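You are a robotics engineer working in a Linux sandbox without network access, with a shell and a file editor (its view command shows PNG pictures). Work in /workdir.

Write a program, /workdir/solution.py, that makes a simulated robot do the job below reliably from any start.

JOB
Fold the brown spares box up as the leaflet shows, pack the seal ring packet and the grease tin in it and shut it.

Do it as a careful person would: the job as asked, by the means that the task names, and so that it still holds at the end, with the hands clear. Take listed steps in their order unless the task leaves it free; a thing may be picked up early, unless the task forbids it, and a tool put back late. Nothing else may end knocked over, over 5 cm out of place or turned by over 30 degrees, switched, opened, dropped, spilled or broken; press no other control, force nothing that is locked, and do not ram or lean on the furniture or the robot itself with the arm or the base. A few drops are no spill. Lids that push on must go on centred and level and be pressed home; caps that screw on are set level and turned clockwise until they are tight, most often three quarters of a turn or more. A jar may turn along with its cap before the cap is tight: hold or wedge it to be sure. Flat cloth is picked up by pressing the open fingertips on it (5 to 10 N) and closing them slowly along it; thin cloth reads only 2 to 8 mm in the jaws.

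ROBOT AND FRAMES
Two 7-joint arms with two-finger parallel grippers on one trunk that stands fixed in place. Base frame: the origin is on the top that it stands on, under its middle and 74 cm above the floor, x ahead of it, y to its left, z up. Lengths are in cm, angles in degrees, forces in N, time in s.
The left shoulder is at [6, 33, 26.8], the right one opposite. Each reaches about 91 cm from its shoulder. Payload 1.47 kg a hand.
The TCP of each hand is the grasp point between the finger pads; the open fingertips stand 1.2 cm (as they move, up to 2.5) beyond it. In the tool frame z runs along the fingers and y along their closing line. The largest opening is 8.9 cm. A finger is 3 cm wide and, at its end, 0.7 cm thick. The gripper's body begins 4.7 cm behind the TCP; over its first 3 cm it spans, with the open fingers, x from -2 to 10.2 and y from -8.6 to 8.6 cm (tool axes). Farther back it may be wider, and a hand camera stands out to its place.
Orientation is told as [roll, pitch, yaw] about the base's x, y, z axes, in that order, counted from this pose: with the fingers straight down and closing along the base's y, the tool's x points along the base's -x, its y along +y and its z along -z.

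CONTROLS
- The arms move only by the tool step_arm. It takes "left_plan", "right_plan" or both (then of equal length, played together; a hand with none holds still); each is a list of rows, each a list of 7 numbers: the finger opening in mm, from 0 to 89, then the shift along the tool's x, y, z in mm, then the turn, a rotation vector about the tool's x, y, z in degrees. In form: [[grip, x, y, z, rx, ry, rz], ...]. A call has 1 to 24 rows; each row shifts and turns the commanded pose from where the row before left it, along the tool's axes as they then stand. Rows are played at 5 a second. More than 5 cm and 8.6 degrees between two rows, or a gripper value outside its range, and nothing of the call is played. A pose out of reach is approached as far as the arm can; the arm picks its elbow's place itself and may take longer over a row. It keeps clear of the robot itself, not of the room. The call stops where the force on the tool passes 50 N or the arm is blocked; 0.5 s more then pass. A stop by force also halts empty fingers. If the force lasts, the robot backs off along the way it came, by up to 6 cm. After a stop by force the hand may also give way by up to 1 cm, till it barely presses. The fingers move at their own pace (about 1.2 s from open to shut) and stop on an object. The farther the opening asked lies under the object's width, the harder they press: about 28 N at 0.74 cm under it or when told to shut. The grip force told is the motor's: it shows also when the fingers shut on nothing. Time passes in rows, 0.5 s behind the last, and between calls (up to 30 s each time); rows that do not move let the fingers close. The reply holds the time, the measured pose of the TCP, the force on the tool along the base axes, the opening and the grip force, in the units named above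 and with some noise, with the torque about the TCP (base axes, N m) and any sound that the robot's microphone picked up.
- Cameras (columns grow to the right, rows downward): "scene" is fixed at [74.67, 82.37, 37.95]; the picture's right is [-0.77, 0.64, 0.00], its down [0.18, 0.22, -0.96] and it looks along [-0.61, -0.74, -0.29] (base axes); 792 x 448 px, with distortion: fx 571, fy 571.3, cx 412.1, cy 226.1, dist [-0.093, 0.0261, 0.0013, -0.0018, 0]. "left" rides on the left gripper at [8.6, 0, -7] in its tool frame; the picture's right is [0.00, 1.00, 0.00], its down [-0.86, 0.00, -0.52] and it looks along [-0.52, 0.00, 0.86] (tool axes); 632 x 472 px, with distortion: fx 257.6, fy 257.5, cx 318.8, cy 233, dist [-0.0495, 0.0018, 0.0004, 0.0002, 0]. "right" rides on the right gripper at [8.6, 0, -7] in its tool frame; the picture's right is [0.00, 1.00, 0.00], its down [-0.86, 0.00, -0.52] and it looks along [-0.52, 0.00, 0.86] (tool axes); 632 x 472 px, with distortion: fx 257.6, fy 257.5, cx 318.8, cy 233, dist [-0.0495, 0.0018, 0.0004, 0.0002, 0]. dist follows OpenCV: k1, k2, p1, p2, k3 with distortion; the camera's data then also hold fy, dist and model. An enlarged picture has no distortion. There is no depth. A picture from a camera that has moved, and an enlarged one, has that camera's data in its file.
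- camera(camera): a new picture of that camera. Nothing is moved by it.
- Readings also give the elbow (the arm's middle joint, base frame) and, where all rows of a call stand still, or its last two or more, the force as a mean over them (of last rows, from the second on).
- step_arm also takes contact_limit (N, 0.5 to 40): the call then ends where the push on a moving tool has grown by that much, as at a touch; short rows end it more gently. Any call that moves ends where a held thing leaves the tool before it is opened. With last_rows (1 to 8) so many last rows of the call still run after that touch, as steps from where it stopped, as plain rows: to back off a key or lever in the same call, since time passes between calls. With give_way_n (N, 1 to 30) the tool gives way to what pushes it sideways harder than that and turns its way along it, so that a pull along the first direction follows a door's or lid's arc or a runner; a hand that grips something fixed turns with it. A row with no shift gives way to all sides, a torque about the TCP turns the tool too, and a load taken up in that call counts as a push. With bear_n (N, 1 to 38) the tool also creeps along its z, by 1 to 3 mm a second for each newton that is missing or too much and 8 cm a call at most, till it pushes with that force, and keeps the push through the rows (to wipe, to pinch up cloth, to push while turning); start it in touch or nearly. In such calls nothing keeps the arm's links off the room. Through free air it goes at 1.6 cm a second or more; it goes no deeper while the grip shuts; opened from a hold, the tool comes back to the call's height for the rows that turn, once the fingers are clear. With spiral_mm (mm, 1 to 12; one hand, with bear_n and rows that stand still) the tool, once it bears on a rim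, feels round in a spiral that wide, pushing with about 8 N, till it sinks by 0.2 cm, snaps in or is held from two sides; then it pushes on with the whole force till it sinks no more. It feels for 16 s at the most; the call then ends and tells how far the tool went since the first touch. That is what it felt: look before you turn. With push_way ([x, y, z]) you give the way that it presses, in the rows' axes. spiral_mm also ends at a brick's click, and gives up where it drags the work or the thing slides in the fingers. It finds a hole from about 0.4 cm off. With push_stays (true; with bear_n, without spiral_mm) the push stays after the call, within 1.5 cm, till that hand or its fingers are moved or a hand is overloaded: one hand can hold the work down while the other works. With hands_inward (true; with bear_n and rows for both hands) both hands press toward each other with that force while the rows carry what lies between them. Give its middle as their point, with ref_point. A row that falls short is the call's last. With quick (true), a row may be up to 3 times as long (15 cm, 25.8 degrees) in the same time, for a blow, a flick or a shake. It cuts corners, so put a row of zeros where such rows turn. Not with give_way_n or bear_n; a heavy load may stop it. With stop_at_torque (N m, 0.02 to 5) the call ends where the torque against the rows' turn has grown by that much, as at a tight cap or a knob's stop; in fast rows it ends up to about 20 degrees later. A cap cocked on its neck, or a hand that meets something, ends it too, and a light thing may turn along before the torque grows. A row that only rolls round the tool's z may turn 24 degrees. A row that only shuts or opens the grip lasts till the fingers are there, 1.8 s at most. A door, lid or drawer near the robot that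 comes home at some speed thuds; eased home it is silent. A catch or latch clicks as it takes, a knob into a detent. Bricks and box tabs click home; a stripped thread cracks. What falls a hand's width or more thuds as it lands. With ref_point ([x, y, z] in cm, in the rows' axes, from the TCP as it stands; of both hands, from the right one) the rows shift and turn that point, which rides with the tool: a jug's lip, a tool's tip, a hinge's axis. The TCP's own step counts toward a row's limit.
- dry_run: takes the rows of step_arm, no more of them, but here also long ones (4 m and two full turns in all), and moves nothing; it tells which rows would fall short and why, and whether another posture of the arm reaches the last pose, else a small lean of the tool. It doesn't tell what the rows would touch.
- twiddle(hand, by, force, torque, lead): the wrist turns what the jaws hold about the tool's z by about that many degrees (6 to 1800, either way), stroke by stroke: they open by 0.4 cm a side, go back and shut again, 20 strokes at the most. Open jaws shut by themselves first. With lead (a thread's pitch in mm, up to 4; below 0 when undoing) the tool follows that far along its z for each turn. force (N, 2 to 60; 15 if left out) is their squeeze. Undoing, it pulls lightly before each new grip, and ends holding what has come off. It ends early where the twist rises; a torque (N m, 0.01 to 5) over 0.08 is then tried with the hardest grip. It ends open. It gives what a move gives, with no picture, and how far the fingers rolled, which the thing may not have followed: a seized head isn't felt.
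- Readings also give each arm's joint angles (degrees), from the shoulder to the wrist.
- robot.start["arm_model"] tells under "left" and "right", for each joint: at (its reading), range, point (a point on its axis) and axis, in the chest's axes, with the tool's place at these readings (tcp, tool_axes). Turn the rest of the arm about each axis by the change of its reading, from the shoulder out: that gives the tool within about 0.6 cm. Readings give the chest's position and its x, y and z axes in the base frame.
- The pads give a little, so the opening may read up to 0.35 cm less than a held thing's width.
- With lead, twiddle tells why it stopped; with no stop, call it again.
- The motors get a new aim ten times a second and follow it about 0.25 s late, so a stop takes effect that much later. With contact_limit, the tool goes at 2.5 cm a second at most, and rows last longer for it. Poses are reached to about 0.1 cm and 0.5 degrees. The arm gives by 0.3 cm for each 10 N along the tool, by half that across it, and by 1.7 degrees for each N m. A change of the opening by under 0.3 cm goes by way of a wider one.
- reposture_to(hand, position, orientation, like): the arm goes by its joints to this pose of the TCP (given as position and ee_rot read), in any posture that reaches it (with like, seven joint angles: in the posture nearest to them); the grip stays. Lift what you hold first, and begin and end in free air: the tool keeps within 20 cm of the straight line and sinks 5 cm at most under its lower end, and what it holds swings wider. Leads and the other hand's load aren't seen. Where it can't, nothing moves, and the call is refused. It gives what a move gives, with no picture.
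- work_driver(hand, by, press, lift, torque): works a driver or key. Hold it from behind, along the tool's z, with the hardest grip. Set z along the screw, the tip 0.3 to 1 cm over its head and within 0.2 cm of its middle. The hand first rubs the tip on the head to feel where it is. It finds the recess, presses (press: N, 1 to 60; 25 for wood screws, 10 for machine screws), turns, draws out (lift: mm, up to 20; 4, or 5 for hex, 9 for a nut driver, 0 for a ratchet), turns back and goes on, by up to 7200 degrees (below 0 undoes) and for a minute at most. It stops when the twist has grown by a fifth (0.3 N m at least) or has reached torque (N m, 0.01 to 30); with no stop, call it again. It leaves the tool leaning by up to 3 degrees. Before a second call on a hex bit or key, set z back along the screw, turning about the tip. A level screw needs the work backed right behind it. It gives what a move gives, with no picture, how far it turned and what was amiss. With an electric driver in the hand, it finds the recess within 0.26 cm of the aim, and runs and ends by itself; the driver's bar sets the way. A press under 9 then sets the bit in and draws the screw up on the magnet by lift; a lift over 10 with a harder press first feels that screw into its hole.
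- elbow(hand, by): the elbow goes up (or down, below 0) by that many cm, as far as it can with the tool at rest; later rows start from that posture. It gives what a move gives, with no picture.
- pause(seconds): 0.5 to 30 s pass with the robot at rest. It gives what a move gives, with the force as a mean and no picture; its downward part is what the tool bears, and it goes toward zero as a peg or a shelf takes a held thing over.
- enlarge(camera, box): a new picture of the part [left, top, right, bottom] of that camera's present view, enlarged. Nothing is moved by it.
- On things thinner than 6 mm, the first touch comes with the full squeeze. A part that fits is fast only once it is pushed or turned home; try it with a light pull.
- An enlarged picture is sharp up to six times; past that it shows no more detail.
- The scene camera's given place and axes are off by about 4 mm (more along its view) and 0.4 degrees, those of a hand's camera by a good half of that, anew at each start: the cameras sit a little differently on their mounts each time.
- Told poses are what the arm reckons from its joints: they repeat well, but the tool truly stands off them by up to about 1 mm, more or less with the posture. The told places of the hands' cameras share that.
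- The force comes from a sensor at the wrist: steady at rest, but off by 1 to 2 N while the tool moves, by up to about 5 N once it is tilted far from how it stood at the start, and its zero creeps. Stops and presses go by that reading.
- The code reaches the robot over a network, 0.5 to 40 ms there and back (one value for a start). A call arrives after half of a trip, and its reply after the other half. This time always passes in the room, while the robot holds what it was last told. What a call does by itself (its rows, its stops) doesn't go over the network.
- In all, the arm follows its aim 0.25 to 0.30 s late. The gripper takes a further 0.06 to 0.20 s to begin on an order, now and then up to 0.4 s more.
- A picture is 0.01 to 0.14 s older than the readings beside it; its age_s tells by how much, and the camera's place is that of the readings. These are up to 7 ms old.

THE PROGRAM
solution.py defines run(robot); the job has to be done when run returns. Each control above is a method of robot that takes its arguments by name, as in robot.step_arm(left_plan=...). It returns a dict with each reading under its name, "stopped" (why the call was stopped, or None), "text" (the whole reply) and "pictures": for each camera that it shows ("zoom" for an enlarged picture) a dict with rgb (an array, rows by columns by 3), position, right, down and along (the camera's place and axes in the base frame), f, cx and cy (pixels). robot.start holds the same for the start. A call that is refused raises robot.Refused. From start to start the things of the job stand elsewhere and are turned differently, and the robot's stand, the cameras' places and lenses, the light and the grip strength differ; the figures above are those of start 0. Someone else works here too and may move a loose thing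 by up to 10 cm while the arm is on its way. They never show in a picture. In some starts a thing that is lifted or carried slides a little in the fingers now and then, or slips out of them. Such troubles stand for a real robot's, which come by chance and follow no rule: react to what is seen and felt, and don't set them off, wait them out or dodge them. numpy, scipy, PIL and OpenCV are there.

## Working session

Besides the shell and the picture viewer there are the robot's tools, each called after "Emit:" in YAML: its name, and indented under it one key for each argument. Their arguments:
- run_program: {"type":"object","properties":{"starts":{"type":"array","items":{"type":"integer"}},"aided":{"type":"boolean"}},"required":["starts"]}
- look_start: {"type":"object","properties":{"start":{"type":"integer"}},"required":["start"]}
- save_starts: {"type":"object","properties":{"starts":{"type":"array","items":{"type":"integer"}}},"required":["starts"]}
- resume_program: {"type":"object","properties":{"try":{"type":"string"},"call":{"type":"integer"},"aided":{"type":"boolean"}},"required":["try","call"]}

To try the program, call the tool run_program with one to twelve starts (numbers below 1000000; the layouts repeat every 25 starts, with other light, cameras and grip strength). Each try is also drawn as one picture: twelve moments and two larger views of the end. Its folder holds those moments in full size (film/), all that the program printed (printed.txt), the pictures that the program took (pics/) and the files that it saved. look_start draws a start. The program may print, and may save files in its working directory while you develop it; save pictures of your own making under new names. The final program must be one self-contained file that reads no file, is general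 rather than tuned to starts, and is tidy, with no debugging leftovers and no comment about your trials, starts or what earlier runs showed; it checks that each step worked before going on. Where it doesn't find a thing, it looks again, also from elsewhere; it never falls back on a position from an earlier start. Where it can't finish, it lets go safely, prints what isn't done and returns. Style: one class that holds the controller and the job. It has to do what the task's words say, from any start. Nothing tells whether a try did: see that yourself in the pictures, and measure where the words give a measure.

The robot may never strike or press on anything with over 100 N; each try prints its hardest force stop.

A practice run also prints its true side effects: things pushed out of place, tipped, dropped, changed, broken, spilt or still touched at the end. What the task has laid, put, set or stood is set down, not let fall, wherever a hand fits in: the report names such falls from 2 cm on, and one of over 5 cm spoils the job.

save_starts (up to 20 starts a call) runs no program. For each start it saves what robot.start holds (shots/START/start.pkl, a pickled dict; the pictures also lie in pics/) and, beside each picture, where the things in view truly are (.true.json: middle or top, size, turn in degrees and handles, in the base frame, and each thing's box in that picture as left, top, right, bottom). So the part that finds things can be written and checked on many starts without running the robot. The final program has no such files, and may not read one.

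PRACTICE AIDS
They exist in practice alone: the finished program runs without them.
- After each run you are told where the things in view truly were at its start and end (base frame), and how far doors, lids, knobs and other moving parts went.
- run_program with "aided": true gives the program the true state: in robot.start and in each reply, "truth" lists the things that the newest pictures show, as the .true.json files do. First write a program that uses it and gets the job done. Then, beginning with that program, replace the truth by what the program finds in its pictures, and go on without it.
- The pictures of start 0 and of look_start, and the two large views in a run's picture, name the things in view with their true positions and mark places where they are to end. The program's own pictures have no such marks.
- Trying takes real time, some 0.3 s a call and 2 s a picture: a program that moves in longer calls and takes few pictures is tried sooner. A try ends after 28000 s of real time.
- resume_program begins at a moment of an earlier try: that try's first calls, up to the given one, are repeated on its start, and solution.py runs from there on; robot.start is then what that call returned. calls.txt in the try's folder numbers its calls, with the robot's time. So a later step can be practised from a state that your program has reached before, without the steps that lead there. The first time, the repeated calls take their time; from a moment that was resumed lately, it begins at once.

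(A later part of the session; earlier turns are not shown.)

```bash
cd /workdir && cat src/d_plan.py src/f_fold.py
```

```text
    # ---- Planning ----

    def heights(self, without):
        """A map of the heights of all that stands on the table, but for the box and the named items."""
        feet = np.min([length(GRID - arm.foot) for arm in self.arm.values()], 0)
        items = {name: covered([placed(ITEMS[name], place)]) for name, place in self.items.items() if place is not None}
        doubtful = self.unknown & (feet > 20) & np.all([distance_to(item) > 9 for item in items.values()], 0)
        height = np.maximum(34. * doubtful, 1.5 * (feet < FLANGE))
        for name in items.keys() - set(without):
            height[items[name]] = ITEM_HEIGHT + 1
        if self.leaflet is not None:
            board = covered([placed(LEAFLET, self.leaflet)])
            height[board] = .5 + LEAFLET_SLOPE * (GRID[board] - self.leaflet[:2]) @ turn(Z, self.leaflet[2])[:2, 1]
            if sin(self.leaflet[2]) < 0:  # the leaflet stands ahead of the robot, so a wall may be behind it
                height[GRID[..., 0] > GRID[self.table][:, 0].max() - 2] = len(LEVELS)
        return height

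    def box_points(self, changed=()):
        """Points all over the box as it is folded now, or with some creases changed."""
        frames = panel_frames({**self.angle, **dict(changed)})
        return np.concatenate([at_height(SAMPLES[name], CARD) @ frames[name][0].T + frames[name][1] for name in PANELS])

    def map_room(self, without=()):
        """Maps what a working hand has to keep off (room) and what a travelling one has to (airspace)."""
        height, (axes, origin) = self.heights(without), self.frame(self.place)
        self.room = distance_field(height)
        rocked = [zip(SEESAW, angles) for angles in ((40, 0), (0, 20), (0, 45)) if 'back wall' in self.creased]
        box = np.concatenate([self.box_points(changed) for changed in [(), *rocked]]) @ axes.T + origin
        np.maximum.at(height, cells(box), box[:, 2] + 1)
        self.airspace = distance_field(np.maximum(height, RIM + 1))

    def hover(self, pose):
        """The lowest pose straight above the given one from which the hand is free to travel."""
        balls = hand_balls(pose.g) @ pose.R.T + pose.p + LEVELS[:, None, None] * Z
        free = (free_around(self.airspace, balls) - RADII[HAND]).min(1) > 2.7
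        return shifted(pose, Z * free.argmax())

    def candidates(self, hand, ways, seeds=36):
        """The best few postures in which an arm can follow each way, with their room and their balls on the way."""
        arm, fixed = self.arm[hand], np.r_[POLE_BALLS, self.body(OTHER[hand])[COLUMN]]
        paths = [[self.world(pose) for pose in way.path] for way in ways]
        stages = list(zip(*([self.hover(path[0]), *path, self.hover(path[-1])] for path in paths)))
        which = np.repeat(range(len(ways)), seeds)
        q = self.random.uniform(*arm.limits * .8, (len(which), 7))
        q[::seeds] = self.posture(hand)
        room, track = np.full(len(q), AMPLE), np.zeros((len(q), 0, 8))
        tries = [sum(rows_needed(path[0], pose, 1, 8) == 1 for who, pose in self.tried if who == hand) for path in paths]
        reluctance = .5 * (np.arange(len(ways)) / len(ways) + tries)
        for k, stage in enumerate(stages):
            legs = list(zip(stages[max(0, k - 1)], stage))
            count = max(rows_needed(*leg, 5, 20) for leg in legs)
            for poses in zip(*(between(*leg, count) for leg in legs)):
                p, R, opening = (np.array(values)[which] for values in zip(*poses))
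                before, (q, miss) = q, solve(arm, p, R, q, 3 if k else 22)
                room = np.min([room, clearance(arm, q, opening, self.room if k else self.airspace, fixed).min(1),
                               6 - 2000 * miss, 12 - abs(q - before).max(1) / 4 * bool(k)], 0)
            track = np.concatenate([track, np.c_[q, opening][:, None]], 1)
            cost = abs(track[:, 0, :7] - self.posture(hand)).sum(1) / 1000 + reluctance[which]
            keep = distinct(which, q, room - cost, 6 if k == len(stages) - 1 else 14)
            which, q, room, track, cost = (values[keep[room[keep] > -1]] for values in (which, q, room, track, cost))
        balls = np.stack([arm_balls(arm, stage[:, :7], stage[:, 7]) for stage in track.transpose(1, 0, 2)], 1)
        return [Part(hand, *ways[which[i]], track[i, :1, :7], room[i], cost[i], balls[i]) for i in range(len(q))]

    def plan(self, roles):
        """Shares out two roles among the hands. Returns the least room on the way and a part for each role."""
        pairs = [(a, b) for hand in HANDS if all(roles) for a, b in
                 product(self.candidates(hand, roles[0]), self.candidates(OTHER[hand], roles[1]))
                 if a.key == b.key]
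        best, result = -9, (-9, None)
        for a, b in sorted(pairs, key=lambda pair: sum(part.cost for part in pair) - min(part.room for part in pair)):
            if min(a.room, b.room) - a.cost - b.cost <= best:
                break
            stages = np.arange(max(len(a.balls), len(b.balls)) - 1)
            balls_a, balls_b = (part.balls[np.r_[np.minimum(stages, len(part.balls) - 2), -1]] for part in (a, b))
            room = min(a.room, b.room, gap(balls_a, RADII, balls_b, RADII).min() - .5)
            if room - a.cost - b.cost > best:
                best, result = room - a.cost - b.cost, (room, (a, b))
        return result

    def route(self, hand, start, goal, other, direct):
        """Postures that take an arm from start to goal by straight joint moves while the other one stands at `other`."""
        arm, others = self.arm[hand], np.r_[POLE_BALLS, self.body(OTHER[hand], other)]
        room = partial(clearance, arm, opening=self.aim[hand].g, field=self.airspace, others=others)
        need = np.minimum((6, 3, 3, 2, 2, 2, .5), room(np.r_[start, goal]).min(0) - .3)
        shares = np.linspace(0, 1, 22)[:, None]

        def free(a, b):
            q = (a[:, None] * (1 - shares) + b[:, None] * shares).reshape(-1, 7)
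            p = tool_of(arm, link_frames(arm, q))[0].reshape(-1, len(shares), 3)
            straight = length(p - p[:, :1] * (1 - shares) - p[:, -1:] * shares) < 17
            level = p[..., 2] > p[:, [0, -1], 2].min(1, keepdims=True) - 4
            return (straight & level & (room(q) > need).all(1).reshape(level.shape)).all(1)

        if room(goal).min() < -1:
            return None
        if direct and free(start, goal)[0]:
            return [(hand, goal)]
        for spread in 15, 25, 40, 60, 80:
            share = self.random.uniform(0, 1, (1500, 1))
            stops = start * (1 - share) + goal * share + self.random.normal(0, spread, (len(share), 7))
            p, R = tool_of(arm, link_frames(arm, stops))
            stops = stops[(abs(p - (26, 0, 35)) < (20, 52, 25)).all(1) & (R[:, 2, 2] < 0)]
            stops = stops[(room(stops) > need + 1).all(1)][:80]
            ways = sorted(product(stops[free(start, stops), None], stops[free(stops, goal), None]),
                          key=lambda way: np.sqrt(abs(np.diff([start, *way, goal], axis=0)).max(2)).sum())
            for a, b in ways[:100]:
                if free(a, b)[0]:
                    return [(hand, a), (hand, b), (hand, goal)]
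        return None

    def itinerary(self, goals, direct):
        """The joint moves that bring both arms to their goals, one after the other; one may first have to make way."""
        orders = goals, goals[::-1]
        aside = ([(part.hand, part.posture), *order] for order in orders for part in
                 sorted(self.candidates(order[1][0], self.idle()), key=lambda part: part.cost - part.room)[:2])
        for order in chain(orders, aside):
            now, moves = {hand: self.posture(hand) for hand in HANDS}, []
            for hand, goal in order:
                leg = self.route(hand, now[hand], goal, now[OTHER[hand]], direct)
                if leg is None:
                    break
                now[hand], moves = goal, moves + leg
            else:
                return moves
        return []

    def travel(self, parts, direct):
        """Brings the arms into the parts' postures. Returns whether they got there."""
        if any(abs(self.aim[part.hand].g - part.path[0].g) > 3 for part in parts):
            self.move({part.hand: [self.here(part.hand)._replace(g=part.path[0].g)] for part in parts})
        for hand, posture in self.itinerary([(part.hand, part.posture) for part in parts], direct):
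            if abs(self.posture(hand) - posture).max() > 1:
                (p,), (R,) = tool_of(self.arm[hand], link_frames(self.arm[hand], posture))
                orientation = Rotation.from_matrix(R @ DOWN).as_euler('xyz', degrees=True)
                with suppress(self.robot.Refused):
                    self.reading = self.robot.reposture_to(hand=hand, position=p.tolist(), like=posture[0].tolist(),
                                                           orientation=orientation.tolist())
                self.take_bearings()
            if abs(self.posture(hand) - posture).max() > 12:
                return False
        return all(abs(self.posture(part.hand) - part.posture).max() <= 12 for part in parts)

    def engage(self, roles, parts=None):
        """Brings both hands to hover over the beginnings of their roles, and returns their parts."""
        for attempt in range(6):
            if attempt or parts is None:
                parts = self.plan(roles)[1]
            self.tried += [(part.hand, self.world(part.path[0])) for part in parts or ()]
            if parts and self.travel(sorted(parts, key=lambda part: part.hand, reverse=attempt % 2), attempt < 2):
                return parts
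        raise RuntimeError('the arms find no way there')

    def idle(self):
        """The role of a hand that keeps out of the way."""
        return [Way(None, [self.local(tool(np.array([27, y, 32]), yaw, opening=89))])
                for yaw in (180, 0, 90, -90) for y in (32, -32)]

    # ---- Folding ----
    # Each action first yields the ways in which its two roles can be played. It is resumed with the parts chosen, once
    # the hands stand just above their first poses.

    def holders(self, middle):
        """The role of pressing the box down near a point of its middle line."""
        spots = ((0, 3, 0, 10), (0, 5, 0, 10), (0, 3, 15, 10), (2, 3, 25, 0), (0, 3, 0, 20), (1, 5, 20, 22),
                 (-2, 4, -10, 10))
        poses = [standing(tool(np.array([u, middle + e * v, CARD]), yaw, (lean_u, e * lean_v)))
                 for u, v, lean_u, lean_v in spots for e in (1, -1) for yaw in (e * 90, 0 if u >= 0 else 180)]
        return [Way(None, [pose]) for pose in poses if self.over_table(pose)]

    def over_table(self, pose):
        tips = self.world(shifted(pose, pose.R[:, 2] * tip_length(pose.g))).p
        return self.table[cells(tips[:2] + ring(2, 4))].all()

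    def pinches(self, names, places, leans):
        """Pairs of poses with the open fingers astride a raised panel: as it leans now, and as it stands upright."""
        for name, lean, v, yaw in product(names, leans, places, (90, -90)):
            yield [tool(PANELS[name].out * (PANELS[name].hinge + overhang / 2) + (0, v, 1.3), yaw, (0, lean),
                        32 + 10 * abs(overhang)) for overhang in (WIDTH[name] * cos(self.angle[name]), 0)]

    def pinch(self, part):
        self.move({part.hand: part.path[:2]}, .6)
        if not 1.2 < self.grip(part.hand, 0) < 8:
            raise RuntimeError('the fingers missed the card')

    def raise_pair(self, names):
        """Squeezes two opposite edges till both creases give, then pushes each panel upright against the other hand."""
        def go(pairs, *path):
            self.move({part.hand: [pusher(name, part.style, *spot) for spot in path] for name, part in pairs}, .4)

        width, flat = WIDTH[names[0]], [name for name in names if self.angle[name] < 15]
        beside, wide = (width * cos(min(map(self.angle.get, names))) + 1, -.1, 6), (width + 2.8, 0, 10)
        stages = beside, *[wide] * bool(flat), (width - .4, 0), (0, 3), (width - .4, .3)
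        pairs = list(zip(names, (yield [[Way(style, [pusher(name, style, *spot) for spot in stages], style[0])
                                         for style in pusher_styles(name)] for name in names])))
        go(pairs, beside)
        if flat:
            together = {part.hand: -PANELS[name].out for name, part in pairs}
            radius = beside[0] - self.nudge(together, 28 if len(flat) == 2 else 36, 19, 8 - 2.2 * len(flat))
            go([pair for pair in pairs if pair[0] in flat], (radius, 1, 4), (radius - .2, width * .46))
            self.wait(2)
            go(pairs, (wide[0], width * .46, wide[2]), wide, (width - .4, 0))
        for name, part in sorted(pairs, key=lambda pair: -self.angle[pair[0]]):
            arc = [(width * cos(a) - np.interp(a, (20, 50, 90), (1.2, .8, -.1)), max(0, width * sin(a) - 1.2))
                   for a in np.linspace(np.clip(self.angle[name], 14, 60), 90, 14)]
            go([(name, part)], *arc, (.15, .1))
        self.wait(5)
        go(pairs, stages[-1])
        self.angle.update({name: 78 if name in self.creased else 50 for name in names})
        self.squared = self.creased.issuperset(FRONT_EARS + BACK_EARS)

    def overfold(self, name, angle):
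        """Bends a raised panel well past upright, so that it springs back to about upright."""
        radius = WIDTH[name] * .755

        def path(style):
            approach = [pusher(name, style, r, z) for r, z in ((5.5, 1.5), (3, 2), (1.2, radius - .6))]
            return approach + bending(name, style, radius, angle)

        part, holder = yield [[Way(style, path(style)[::3]) for style in pusher_styles(name)],
                              self.holders(24.5 * (name in WINGS))]
        self.press(holder.hand, holder.path[0], 17)
        self.crease(name, angle, part.hand, path(part.style), 6)

    def crease(self, name, angle, hand, path, seconds):
        """Bends a panel along a path to an angle, holds it so that the crease sets, and eases off again."""
        self.move({hand: path}, 1)
        self.wait(seconds)
        self.move({hand: path[:-9:-1]})
        self.angle[name] = SET_SHARE * angle
        self.creased.add(name)

    def fold_ear(self, name, angle):
        """Sweeps an ear round its upright crease into the box."""
        (s, e), wall = np.sign(PANELS[name].outline[0]), self.angle[PANELS[name].parent]
        up, out = np.array([(s * cos(wall), 0, sin(wall)), (s * sin(wall), 0, -cos(wall))])

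        def pose(style, a):
            lean, follow, yaw = style
            along, behind = e * cos(a) * Y - sin(a) * out, e * sin(a) * Y + cos(a) * out
            on_ear = tool((s * 9.15, e * 9.3, .15) + 3.2 * up + 4.3 * along, yaw + follow * s * e * a, lean)
            beside = shifted(on_ear, 1.9 * on_ear.R[:, 2] + behind * (abs(behind @ on_ear.R) @ (1.5, .9, 1.9)))
            return shifted(beside, Z * max(0, standing(tool(Z * .7, yaw, lean)).p[2] - beside.p[2]))

        sweep = np.linspace(max(0, self.angle[name] - 17) - 30, angle, 13)
        styles = product(((0, 0), (12 + 4 * s, 0), (8 + 4 * s, 12 * e)), (0, .5), range(0, 360, 45))
        part, holder = yield [[Way(style, [pose(style, a) for a in sweep[::3]]) for style in styles], self.holders(0)]
        self.press(holder.hand, holder.path[0], 13)
        self.crease(name, angle, part.hand, [pose(part.style, a) for a in sweep], 3)

    def raise_end(self, name, width, part, holder):
        """Turns up an end of the blank: one hand lifts the box a little, and lowers it as the other pushes on the edge."""
        self.pinch(holder)
        grasp = self.here(holder.hand)
        self.move({holder.hand: [shifted(grasp, 2 * Z)], part.hand: part.path[:1]}, 1)
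        self.move({part.hand: [pusher(name, part.style[0], width, .15)]}, .4)
        if self.nudge({part.hand: -PANELS[name].out}, 5.5, 9, 1.6) > 1.5:
            raise RuntimeError('the edge of the card was not felt')
        arc = [pusher(name, part.style[0], width * cos(a) - np.interp(a, (30, 90), (.6, 0)),
                      width * sin(a) + np.interp(a, (0, 25), (.2, -1.4))) for a in range(5, 91, 5)]
        self.move({part.hand: arc, holder.hand: [shifted(grasp, z * Z) for z in np.linspace(1.6, 0, 5)]})

    def roll_front(self):
        """Raises the front wall, rolls it over the ears and pinches the inner wall down against it."""
        def over(style):
            return [pusher('front wall', (np.interp(a, (90, 180), (style[0], 0)), *style[1:]), 4.3 * cos(a),
                           RIM + 4.3 * sin(a)) for a in range(100, 181, 10)]

        def astride(yaw, lean, inside, opening, z):
            return standing(tool(np.array([0, inside - 9.8 - opening / 20, z]), yaw, (lean, 0), opening))

        ways = []
        for lean, along, yaw, spun in product((0, 15), (5, -5), (0, 180), (0, 180)):
            style, jaws = (along, yaw, lean), partial(astride, spun, lean)
            path = [pusher('front wall', style, 12.2, .15), *over(style)[-2:], jaws(4, 0, 5.6), jaws(4, 60, 5.6), jaws(.5, 0, .7)]
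            ways.append(Way((style, jaws), path, np.sign(along)))
        grasps = [Way(None, [*poses, tool(np.array([0, 18, CARD]), heading(poses[0].R[:, 0]))], np.sign(poses[0].p[0]))
                  for poses in self.pinches(SIDES, (4, 6, 2), (0, 15))]
        part, holder = yield [ways, [grasp for grasp in grasps if self.over_table(grasp.path[-1])]]
        hand, (style, jaws), (beside, _, on_lid) = part.hand, part.style, holder.path
        if self.angle['front wall'] < 15:
            self.raise_end('front wall', 11.2, part, holder)
            path = over(style)
        else:
            self.pinch(holder)
            path = [pusher('front wall', style, r, z) for r, z in ((4, 2.5), (.15, 4.1), (.15, 7.5))] + over(style)[-3:]
        self.angle.update(zip(FRONT, (50, 45, 15)))
        self.move({hand: path}, 1)
        self.grip(holder.hand, beside.g)
        self.move({holder.hand: [beside, shifted(beside, 6 * Z), shifted(on_lid, 7 * Z), shifted(on_lid, Z)]}, 2)
        self.press(holder.hand, on_lid, 15)
        self.move({hand: [jaws(4, opening, 5.6) for opening in range(0, 61, 6)]})
        self.clicks = 0
        for stage in (3.8, 55, 4.2), (3.6, 47, 3.7), (3.4, 39, 3.2), (3.4, 35, 2), (3, 35, .7), (2, 20, .7), (.5, 0, .7):
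            self.move({hand: [jaws(*stage)]}, .4)
            if self.force(hand)[2] > 20:
                raise RuntimeError('an ear is in the way')
        if not 5 < self.grip(hand, 0) < 13:
            raise RuntimeError('the front wall is not doubled up')
        self.wait(2)
        self.angle.update(dict.fromkeys(SIDES + FRONT + FRONT_EARS, 90))

    def lock_front(self):
        """Presses on the rolled wall till both its tabs have clicked into the base."""
        ways = [Way(yaw, [tool(np.array([u, -9.2, 5.9]), yaw) for u in (0, -4, 4)]) for yaw in (0, 180, 90, -90)]
        part, _ = yield [ways, self.idle()]
        for pose in filter(self.over_table, part.path):
            self.move({part.hand: [shifted(pose, Z * .6), pose]}, .5)
            self.nudge({part.hand: -Z}, 15, 30, 1.2)
            self.move({part.hand: [shifted(pose, Z * .6)]}, .5)
            if self.clicks >= 2:
                break
        self.locked = self.clicks > 0

    def swing(self, hand, poses, newtons):
        """Swings the tray or the lid round the back crease, by friction: the fingers keep pushing toward the crease."""
        depth, path = 0, []
        for pose in poses:
            inward = (BACK_CREASE - pose.p) * (0, 1, 1)
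            inward /= length(inward)
            self.move({hand: [shifted(pose, inward * depth)]}, 1)
            depth += self.nudge({hand: inward}, newtons, 30, .6 if path else 2)
            path.append(self.here(hand))
            if depth > 2.8:
                raise RuntimeError('the card does not follow')
        return path

    def raise_back(self):
        """Folds the back wall square to the base, by holding it down and tipping the tray up against it and back."""
        def pose(style, a, depth=0):
            corner = BACK_CREASE + turn(X, -a) @ (0, depth - 19.45, 3.2)
            return tool(corner + Z * max(0, 3 * sin(a - 75)), style[1], (style[0], -15), leading=Y)

        first = self.angle['base'] + self.angle['back wall']
        ways = [Way(style, [pose(style, first, -1.2), pose(style, 45), pose(style, 90), pose(style, 30)])
                for style in product((0, 12, 25), (-90, 90))]
        holders = [Way(None, [standing(tool(np.array([0, 12.4, CARD]), yaw, (lean, 26)))])
                   for lean in (0, 10) for yaw in (90, 45, 135, 0)]
        part, holder = yield [ways, holders]
        self.press(holder.hand, holder.path[0], 16)
        self.creased -= set(BACK_EARS)  # if they stand in the way, they are folded again
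        path = self.swing(part.hand, [pose(part.style, a) for a in np.linspace(first, 90, 13)], 5)
        self.creased |= {'back wall', *BACK_EARS}
        self.wait(2)
        self.move({part.hand: path[::-1]}, 1)
        self.wait(5)
        self.move({part.hand: part.path[:1]}, 1)

    def lay_open(self):
        """Presses the tray and the lid down, till both stay on the table."""
        for part in (yield [self.holders(0), self.holders(24.5)]):
            self.press(part.hand, part.path[0], 6)
        self.wait(6)
        self.angle.update(dict.fromkeys(SEESAW, 0))

    def fold_flap(self, name, angle):
        """Folds the flap to a little short of square: it then bears on the front wall and keeps the lid shut."""
        width = WIDTH[name]
        ways = [Way([style], [pusher(name, style, width + 1, .15), bending(name, style, 3.3, angle)[-1]],
                    np.sign(style[0])) for lean in (0, 15, -15) for style in product((5, -5, 3, -3), (0, 180), [lean])]
        part, holder = yield [ways, [Way(None, poses, np.sign(poses[0].p[0]))
                                     for poses in self.pinches(WINGS, (24, 22, 20.5), (0, -15))]]
        if self.angle[name] < 25:
            self.raise_end(name, width, part, holder)
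        else:
            self.pinch(holder)
        approach = pusher(name, part.style[0], 2, 2)
        self.crease(name, angle, part.hand, [approach] + bending(name, part.style[0], 3.3, angle), 4)

    def shut(self):
        """Swings the lid over while the other hand backs the box, then guides the flap in behind the front wall."""
        def ridge(style, a):
            return pusher('back wall', style, 23.8 * cos(a) + .15, max(0, 23.8 * sin(a) - 2.8))

        def lid(style, a, r):
            return pusher('back wall', style, .15 * sin(a) - r * cos(a), RIM + r * sin(a) + .15 * cos(a))

        def guide(style, v, z):
            return pusher('front wall', style, -9.65 - v, z, inward=-20)

        first = np.clip(self.angle['back wall'] + self.angle['lid'] * .77 - 3, 6, 90)
        styles = [(along, 0, lean) for lean in (0, 12, 28) for along in (0, 3)]
        ways = [Way(style, [shifted(ridge(style, first), Y * 2.5), ridge(style, 90), lid(style, 50, 15.5), lid(style, 8, 6),
                            lid(style, 0, 15)]) for style in styles[:4]]
        guides = [Way(style, [guide(style, v, z) for v, z in ((-11, 4.3), (-9.9, 4.3), (-9.9, 4.3), (-8, 6.9), (-19, 9))])
                  for style in styles]
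        part, backer = yield [ways, guides]
        style = part.style
        self.move({backer.hand: backer.path[:2], part.hand: part.path[:1]})
        self.swing(part.hand, [ridge(style, a) for a in np.arange(first, 32, 5)], 7)
        up = [ridge(style, a) for a in np.linspace(max(first, 40), 90, 7)]
        over = [lid(style, a, np.interp(a, (22, 50), (6, 15.5))) for a in np.linspace(85, 22, 16)]
        self.angle.update({'back wall': 55, 'lid': 30})
        if self.move({part.hand: up + over}, contact_limit=15):
            self.creased -= set(WINGS)
            raise RuntimeError('a wing does not go in')
        self.move({backer.hand: [guide(backer.style, v, z) for v, z in ((-12, 4.3), (-12, 6.9), (-8, 6.9))]}, .6)
        self.move({part.hand: [lid(style, 8, 6)]}, .15)
        self.move({backer.hand: [guide(backer.style, -10, 7), backer.path[-1]]}, 1)
        self.move({part.hand: [lid(style, 1, 6)]}, .15)
        if self.force(part.hand)[2] > 12:
            raise RuntimeError('the lid does not go down')
        self.move({part.hand: [lid(style, 10, 6), lid(style, 7, 15), part.path[-1]]}, .6)
        self.nudge({part.hand: -Z}, 4, 12, .6)
        self.wait(6)
        self.angle.update({'back wall': 89, 'lid': 91, 'flap': 89})
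```

```bash
cd /workdir && cat src/g_pack.py src/h_job.py; cat dev/c
```

```text
    # ---- Packing ----

    def in_box_frame(self, place):
        axes, origin = self.frame(self.place)
        return np.r_[(place[:2] - origin[:2]) @ axes[:2, :2], heading(turn(Z, place[2])[:, 0] @ axes)]

    def in_base_frame(self, place):
        axes, origin = self.frame(self.place)
        return np.r_[axes[:2, :2] @ place[:2] + origin[:2], heading(axes @ turn(Z, place[2])[:, 0])]

    def free_spots(self, name):
        """The places in the tray that keep an item clear of the other one and of where the wings and the flap go in."""
        spots = [np.r_[placed(np.array([(7.2 - ITEMS[name].max(), aside)]), (0, 0, yaw))[0], yaw]
                 for yaw in (0, 90, 180, 270) for aside in (2, -2)]
        others = [placed(points_on(ITEMS[other]), self.in_box_frame(self.items[other])) for other in self.packed - {name}]
        gaps = [min([1.1] + [length(placed(ITEMS[name], spot)[:, None] - other).min() for other in others])
                for spot in spots]
        return [spot for spot, between_them in zip(spots, gaps) if between_them > max(gaps) - .2]

    def carry(self, name, spots):
        """Takes an item by its width and sets it down on one of the places that spots() gives."""
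        def pose(place, yaw, lean, z, opening):
            grasp = tool(np.r_[place[:2] + (cos(yaw), sin(yaw)) * np.array(lean / 50), z], yaw,
                         (-lean * cos(yaw), -lean * sin(yaw)), ITEM_WIDTH)
            return shifted(grasp, Z * 1.5 * abs(sin(lean)))._replace(g=opening)

        x, y, _ = self.items[name]
        start, front, ways = self.in_box_frame(self.items[name]), self.in_box_frame(np.array([max(x, 21), y, 0])), []
        for lean, yaw in product((0, 15, -15, 30, 42), start[2] + np.arange(0, 360, 180 if len(ITEMS[name]) == 4 else 45)):
            ends = [(spot, spot[2] + flip) for spot in spots() for flip in (0, 180) if lean * cos(flip) >= 0]
            for spot, end in sorted(ends, key=lambda end: -cos(end[1] - yaw))[:4:2]:
                ways.append(Way(spot, [pose(start, yaw, lean, .3, 76), pose(start, yaw, lean, RIM + 2.5, ITEM_WIDTH),
                                       pose(front, yaw, lean, RIM + 2.5, ITEM_WIDTH),
                                       pose(spot, end, lean, RIM + 2.5, ITEM_WIDTH), pose(spot, end, lean, .6, ITEM_WIDTH)]))
        part, _ = yield [ways, self.idle()]
        hand, (*way, end) = part.hand, [pose._replace(g=0) for pose in part.path[1:]]
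        self.move({hand: part.path[:1]}, .3)
        self.carrying = True
        if abs(self.grip(hand, 0) - ITEM_WIDTH) > 7:
            raise RuntimeError('the grasp failed')
        self.items[name] = None
        self.move({hand: way}, 2.5)
        self.items[name] = self.in_base_frame(part.style)
        if self.move({hand: [shifted(end, Z * .5)]}, contact_limit=5):
            print(f'The {name} touched something on its way down.')
        else:
            self.zero[hand] = np.array(self.reading[f'{hand}_contact_force'])
            self.move({hand: [shifted(end, Z * -.5)]}, .1, contact_limit=3)
        self.grip(hand, ITEM_WIDTH + 12)

    def search(self, name):
        """Looks along the table till the item is found."""
        for x, y, pitch in (24, 18, 25), (24, 40, 20), (20, 50, 30), (27, 22, -10):
            if self.items[name] is None:
                self.engage([[Way(None, [self.local(tool(np.array([x, side, 30]), yaw, (pitch, 0), 89))]) for yaw in (0, 180)]
                             for side in (y, -y)])
                self.find_items([self.picture(hand) for hand in HANDS])
        if self.items[name] is None:
            raise RuntimeError('it is nowhere to be seen')

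    # ---- Moving the box ----

    def moved(self, pose, place):
        """A pose as it would stand if it went along with the box to another place."""
        (axes, origin), (new_axes, new_origin) = self.frame(self.place), self.frame(place)
        return Pose((new_axes @ pose.p + new_origin - origin) @ axes, axes.T @ new_axes @ pose.R, pose.g)

    def drag(self, place):
        """Drags the blank some way toward a place under both hands, which slip on it about as far as it goes."""
        points = np.array([(0, -3), (0, 25)])
        share = min(1, 7 / length(placed(points, place) - placed(points, self.place)).max())
        roles = []
        for v, out in zip(points[:, 1], (-1, 1)):
            poses = [tool(np.array([u, v, CARD]), yaw) for u in (0, 4, -4, 7) for yaw in (out * 90, 0, 180)]
            shifts = [(self.moved(pose, place).p - pose.p) * share for pose in poses]
            paths = [[shifted(pose, shift * k) for k in (-.5, 1.5)] for pose, shift in zip(poses, shifts)]
            roles.append([Way(None, path) for path in paths if all(map(self.over_table, path))])
        parts = yield roles
        for part in parts:
            self.press(part.hand, part.path[0], 8)
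        self.move({part.hand: [shifted(self.here(part.hand), part.path[1].p - part.path[0].p)] for part in parts}, .8)
        self.place = self.place + (place - self.place) * share

    def slide(self, place):
        """Takes the box by a side wall and slides it to a place."""
        paths = [[astride, *(self.moved(grasp, at) for at in np.linspace(self.place, place, 4)), self.moved(astride, place)]
                 for astride, grasp in self.pinches(SIDES, (3, 0, 5.5), [0])]
        part, _ = yield [[Way(None, path) for path in paths], self.idle()]
        self.pinch(part)
        self.move({part.hand: [pose._replace(g=0) for pose in part.path[2:-1]]}, 1.2)
        self.grip(part.hand, part.path[-1].g)
        self.move({part.hand: part.path[-1:]}, .6)
        inside = {name: self.in_box_frame(self.items[name]) for name in self.packed}
        self.place = place
        self.items.update({name: self.in_base_frame(spot) for name, spot in inside.items()})

    def well_placed(self, places):
        """Whether the box would stand firmly on the table at these places, and far enough out to be seen whole."""
        in_sight = (places[..., 0] > 16) | (not self.folded(SIDES, 33))
        return in_sight & self.table[cells(places[..., None, :2] + ring(6, 4))].all(-1)

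    def better_place(self, step, room):
        """A place of the box where the arms have clearly more room for a step than here, or None."""
        here, best = self.place, (room + .5, None)
        square = 90 - 90 * self.mirror
        places = np.array(list(product(np.arange(9.5, 27, 1.5), range(-30, 31, 3), square + np.arange(-24, 25, 6))))
        cost = abs(places - (24.5, -6 * self.mirror, square)) @ (.5, .3, .08) + abs(places - here) @ (.1, .1, .02)
        card = placed(self.box_points()[::7] * (self.mirror, 1, 1), places)
        for name, at in self.items.items():
            if at is not None and name not in self.packed:
                cost += 1.5 * (length(card - at[:2]).min(1) < ITEMS[name].max() + 3)
        field = distance_field(self.heights(ITEMS))

        def room_for(points, radii):
            spots = at_height(placed(points * (self.mirror, 1, 1), places), points[:, 2])
            return (free_around(field, spots) - radii).min(1)

        fits = self.well_placed(places + X) & self.well_placed(places - X) & (room_for(self.box_points()[::7] + 2 * Z, 0) > 2)
        for ways in next(step.action()):
            fits &= np.any([np.all([room_for(hand_balls(pose.g) @ pose.R.T + pose.p, RADII[HAND]) > ENOUGH
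                                    for pose in way.path if pose.p[2] < 30] + [fits], 0) for way in ways] or [fits], 0)
        places, cost = places[fits], cost[fits]
        for _ in places[:16]:
            self.place = places[cost.argmin()]
            self.map_room()
            room = self.plan(next(step.action()))[0]
            cost += np.interp(abs(places - self.place) @ (.5, .3, .1), (0, .1, 2), (99, min(3, AMPLE - room), 0))
            if room > best[0]:
                best = room, self.place
            if room > 2 * ENOUGH:
                break
        self.place = here
        self.map_room()
        return best[1]

    def parking(self, name, swept):
        """Places on the bare table where an item is handy, and out of the box's way."""
        others = [placed(ITEMS[other], place) for other, place in self.items.items() if other != name and place is not None]
        feet = np.min([length(GRID - foot) for foot in [(0, 0)] + [arm.foot for arm in self.arm.values()]], 0)
        free = np.min([distance_to(swept) - 2, distance_to(covered(others) | ~self.table) - 1, distance_to(~self.bare),
                       feet - 10], 0) - ITEMS[name].max()
        merit = np.minimum(free, 3) - length(GRID - (25, self.items[name][1])) / 8
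        spot = GRID.reshape(-1, 2)[merit.argmax()]
        return [self.in_box_frame(np.r_[spot, yaw]) for yaw in (0, 90, 180, 270)]

    def move_box(self, place):
        """Clears the items out of the way and brings the box to a place."""
        outline = self.box_points() * (self.mirror, 1, 1)
        swept = covered([placed(outline, at) for at in np.linspace(self.place, place, 5)])
        free = distance_to(swept)

        def clear(name):
            at = self.items[name]
            return at is None or name in self.packed or free[cells(placed(ITEMS[name], at))].min() > 2

        steps = [Step(f'set the {name} aside', partial(clear, name),
                      partial(self.carry, name, partial(self.parking, name, swept)), item=name) for name in ITEMS]
        action = partial(self.slide if self.folded(SIDES, 33) else self.drag, place)
        self.work(steps + [Step('move the box', lambda: (abs(self.place - place) < (1.2, 1.5, 4)).all(), action)], 9)

    # ---- The job ----

    def folded(self, names, angle):
        return all(self.angle[name] > angle for name in names)

    def stands(self, name, angle):
        """Whether a panel's crease is set. A side whose ears are in can't be bent any farther."""
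        return name in self.creased and self.angle[name] > angle or any(PANELS[ear].parent == name for ear in self.creased)

    def steps(self):
        """The leaflet's steps, with the packing before the last one."""
        def raising(label, names):
            return Step(f'raise the {label}', partial(self.folded, names, 33), partial(self.raise_pair, names), names)

        def setting(name, action, angle, least, *also):
            return Step(f'fold the {name}', partial(self.stands, name, least), partial(action, name, angle), (name, *also))

        return [
            raising('sides', SIDES),
            *(setting(name, self.overfold, 134, 62) for name in SIDES),
            *(setting(name, self.fold_ear, 145, 73, PANELS[name].parent) for name in FRONT_EARS),
            *(setting(name, self.fold_ear, 165, 80, PANELS[name].parent) for name in BACK_EARS),
            Step('square the sides', lambda: self.squared, partial(self.raise_pair, SIDES), SIDES),
            Step('roll the front wall over', partial(self.folded, FRONT[:1], 70), self.roll_front, FRONT + SIDES),
            Step('lock the front wall', lambda: self.locked, self.lock_front, FRONT[:1]),
            Step('fold the back wall up', lambda: 'back wall' in self.creased, self.raise_back, SEESAW),
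            Step('lay the lid open', lambda: sum(map(self.angle.get, SEESAW)) < 5 or self.folded(WINGS, 33), self.lay_open,
                 SEESAW),
            raising('wings', WINGS),
            *(setting(name, self.overfold, 161, 75) for name in WINGS),
            setting('flap', self.fold_flap, 129, 45),
            *(Step(f'pack the {name}', partial(self.packed.__contains__, name),
                   partial(self.carry, name, partial(self.free_spots, name)), item=name) for name in ITEMS),
            Step('shut the lid', lambda: self.angle['back wall'] + self.angle['lid'] > 175, self.shut,
                 ('lid', 'flap'))]

    def attempt(self, step, may_move):
        """Gets ready for a step, makes sure that nothing has been moved meanwhile, and carries it out."""
        for _ in range(5):
            if step.item:
                self.search(step.item)
            if step.done():
                return
            self.map_room([step.item])
            action = step.action()
            roles = next(action)
            room, parts = self.plan(roles)
            if may_move and (room < ENOUGH or not self.well_placed(self.place)):
                may_move, place = False, self.better_place(step, room if self.well_placed(self.place) else -9)
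                if place is not None:
                    self.move_box(place)
                    continue
            parts = self.engage(roles, parts)
            if self.undisturbed(step) and self.descend(parts, step) and self.undisturbed(step):
                with suppress(StopIteration):
                    action.send(parts)
                return
            self.retreat()
        raise RuntimeError('things are not where they were seen')

    def work(self, steps, most):
        """Attempts the first step that the pictures don't show as done, till none is left."""
        tries = Counter()
        while step := next((step for step in steps if not step.done()), None):
            if tries[step.label] == most:
                raise RuntimeError(f'could not {step.label}')
            if not tries[step.label]:
                self.tried = []
            tries[step.label] += 1
            try:
                self.attempt(step, step.creases and tries[step.label] <= 2)
            except (RuntimeError, self.robot.Refused) as trouble:
                print(f'Trying to {step.label}: {trouble}.')
            self.inspect(step.creases)

    def run(self):
        steps = self.steps()
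        try:
            self.retreat()
            self.survey()
            self.work(steps, 6)
            print('The box is folded, packed and shut.')
        except (RuntimeError, self.robot.Refused) as trouble:
            self.retreat()
            print(f'Stopped: {trouble}. Not done:', '; '.join(step.label for step in steps if not step.done()))


def run(robot):
    BoxPacker(robot).run()
#!/usr/bin/env python3
# dev/c run start [from-call] : compact log, only what is remarkable
import sys,re,subprocess
run=sys.argv[1]
for s in sys.argv[2].split(','):
    t=subprocess.run(['bash','/workdir/dev/l',f'{run}_start{s}'],capture_output=True,text=True).stdout
    first=int(sys.argv[3]) if len(sys.argv)>3 else 0
    out=[];last=None;n=0
    for l in t.splitlines():
        if re.match('[A-Z]{3}',l) and not l.startswith('END'): l='\n'+l.lower().replace('the ','').replace('fold ','').replace('seal ring ','').replace('grease ','')+':'
        elif l.startswith('   refused'): l='rf'
        elif l.startswith('  room') and '->' not in l:
            r=float(l.split()[1]); l='r%.1f'%r if r<1.5 else ''
        elif l.startswith('  #'):
            m=re.match(r'  #(\d+) t\d+ \[(.*?)\] err \[(.*?)\](.*)',l); n=int(m[1]); p=[float(x) for x in m[2].split()]; e=[float(x) for x in m[3].split()]
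            l='#'+m[1]
            if last is None or max(abs(a-b)/k for a,b,k in zip(p,last,(1,1,3)))>1: l+=' @%.0f,%.0f,%.0f'%tuple(p)
            last=p
            if max(abs(a)/k for a,k in zip(e,(.4,.4,1.2)))>1: l+=' err[%s]'%m[3]
            l+=m[4].rstrip().replace('/nan','')
        elif l.startswith('Trying'): l='!'+l.split(': ',1)[1][:60]
        elif l.startswith('   STOP'): l=('held' if 'held' in l else 'BLOCK' if 'blocked' in l else 'FORCE' if 'passed its limit' in l else 'touch')+l.split()[1]
        elif l.startswith('table'): l=''
        elif 'heard' in l: l='('+l.split('heard')[1].strip(': ')[:24]+')'
        else: l=l.strip().replace('touched on the way down','touch').replace(' None','')[:90]
        if l and n>=first: out.append(l)
    print('==',s,'\n'.join(l for l in ' '.join(out).split('\n') if len(sys.argv)>3 or re.search('[!@?(]|touch|FORCE|BLOCK|SHORT|dist|err|END|r-|r0',l.replace('(click, click)',''))))
```

```bash
cd /workdir && dev/c 060 0,2,20,4,5,8 | cut -c1-900
```

```text
== 0 #17 @18,14,12 
move box: #127 @24,16,13 nBE=0/-39 
move box: #309 !could not move the box. #313 
set packet aside: r-0.5 #414 
move box: #466 @24,-6,0 fS=72/78 nS=83/78 nBE=0/-44 touch476 #484 nS=86/83 nBE=81/-44 #513 nBE=123/-44 
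raise wings: #718 @27,-6,3 fG=57/57 nG=8/1 
move box: #738 @25,-6,1 #770 BW=4/4 nG=52/51 
move box: #850 @25,-6,1 rf #878 FL=75/74 fG=96/90 s[0.2 -0.5] 
pack packet: rf #900 disturbed 893 [-0.1 2.4 -3.6] [0.2 0.3 -1.] #924 
pack tin: disturbed 936 [0.2 0.1 0.2] [-0.6 -0.7 14.] disturbed 941 [-0.1 0.1 0.5] [0.6 0.7 1.5] #964 
shut lid: room -0.4 -> [24.5 0. -12.] 2.3 5s END t1649 real 1545 cpu 119
== 2 #16 @18,0,-6 
near side: r0.9 #100 nS=78/78 
far back ear: touch158 #167 s[0.5 0.1] g[0.5 0.] #196 fS=72/71 fBE=96/96 s[0.5 0.1] g[0.6 0.] 
move box: #215 @23,-3,-13 fS=72/78 touch225 #235 touch245 #255 g[0.6 0.] #285 nBE=96/94 
square sides: #308 err[0.5 -0. 0.3] fS=82/78 nS=78/79 s[0.5 0.1] g[0.6 0.] 
move box: #327 @25,3,-6 s[0.5 0.1] g[0.6 0.] held357 held358 #374 err[0.4 -0.4 1.3] FW=52/52 WT=90/31 IW=90/72 
roll front wall over: !the front wall is not doubled up. #410 @24,1,-6 FW=29/35 IW=15/71 
roll front wall over: !the front wall is not doubled up. #444 FW=21/29 END t789 real 810 cpu 62
== 20 #19 @19,-10,-2 g? 
move box: #122 @26,-6,-6 #148 nS=74/74 nFE=84/85 
roll front wall over: !an ear is in the way. #293 @26,-5,-7 FW=46/52 WT=75/14 IW=2/60 
roll front wall over: !the front wall is not doubled up. #375 @24,-6,-7 FW=30/35 WT=45/30 IW=62/72 END t637 real 713 cpu 38
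== 4 #17 @19,9,-2 
move box: #155 @26,-3,-1 #185 nS=76/75 nFE=82/83 
far back ear: #233 @27,-4,0 fS=78/78 fBE=96/90 
roll front wall over: !an ear is in the way. #324 @27,-2,-1 FW=47/52 WT=56/14 IW=19/60 
roll front wall over: !an ear is in the way. #355 FW=46/44 WT=27/14 IW=45/60 fFE=84/77 
roll front wall over: held383 #397 FW=55/52 WT=36/30 IW=90/72 fFE=90/82 nFE=90/83 END t695 real 762 cpu 45
== 5 rf #16 @16,-2,185 
far back ear: #201 @19,-2,184 fS=79/79 fBE=96/92 
set packet aside: r-0.3 SHORT 233 ["ow 1: the arm would meet the robots body; short by 2.9 cm and 0.0 degrees)"] !an arm fell short. #241 
set packet aside: r-0.2 SHORT 249 ["ow 1: the arm would meet the robots body; short by 2.9 cm and 0.0 degrees)"] !an arm fell short. #256 
set packet aside: r0.5 SHORT 264 ["ow 1: the arm would meet the robots body; short by 2.4 cm and 0.0 degrees)"] !an arm fell short. #271 END t481 real 554 cpu 33
== 8 #16 @17,16,8 
near side: #133 @21,17,9 nS=25/21 
raise sides: #156 @23,18,10 nS=22/24 END t301 real 360 cpu 16
```

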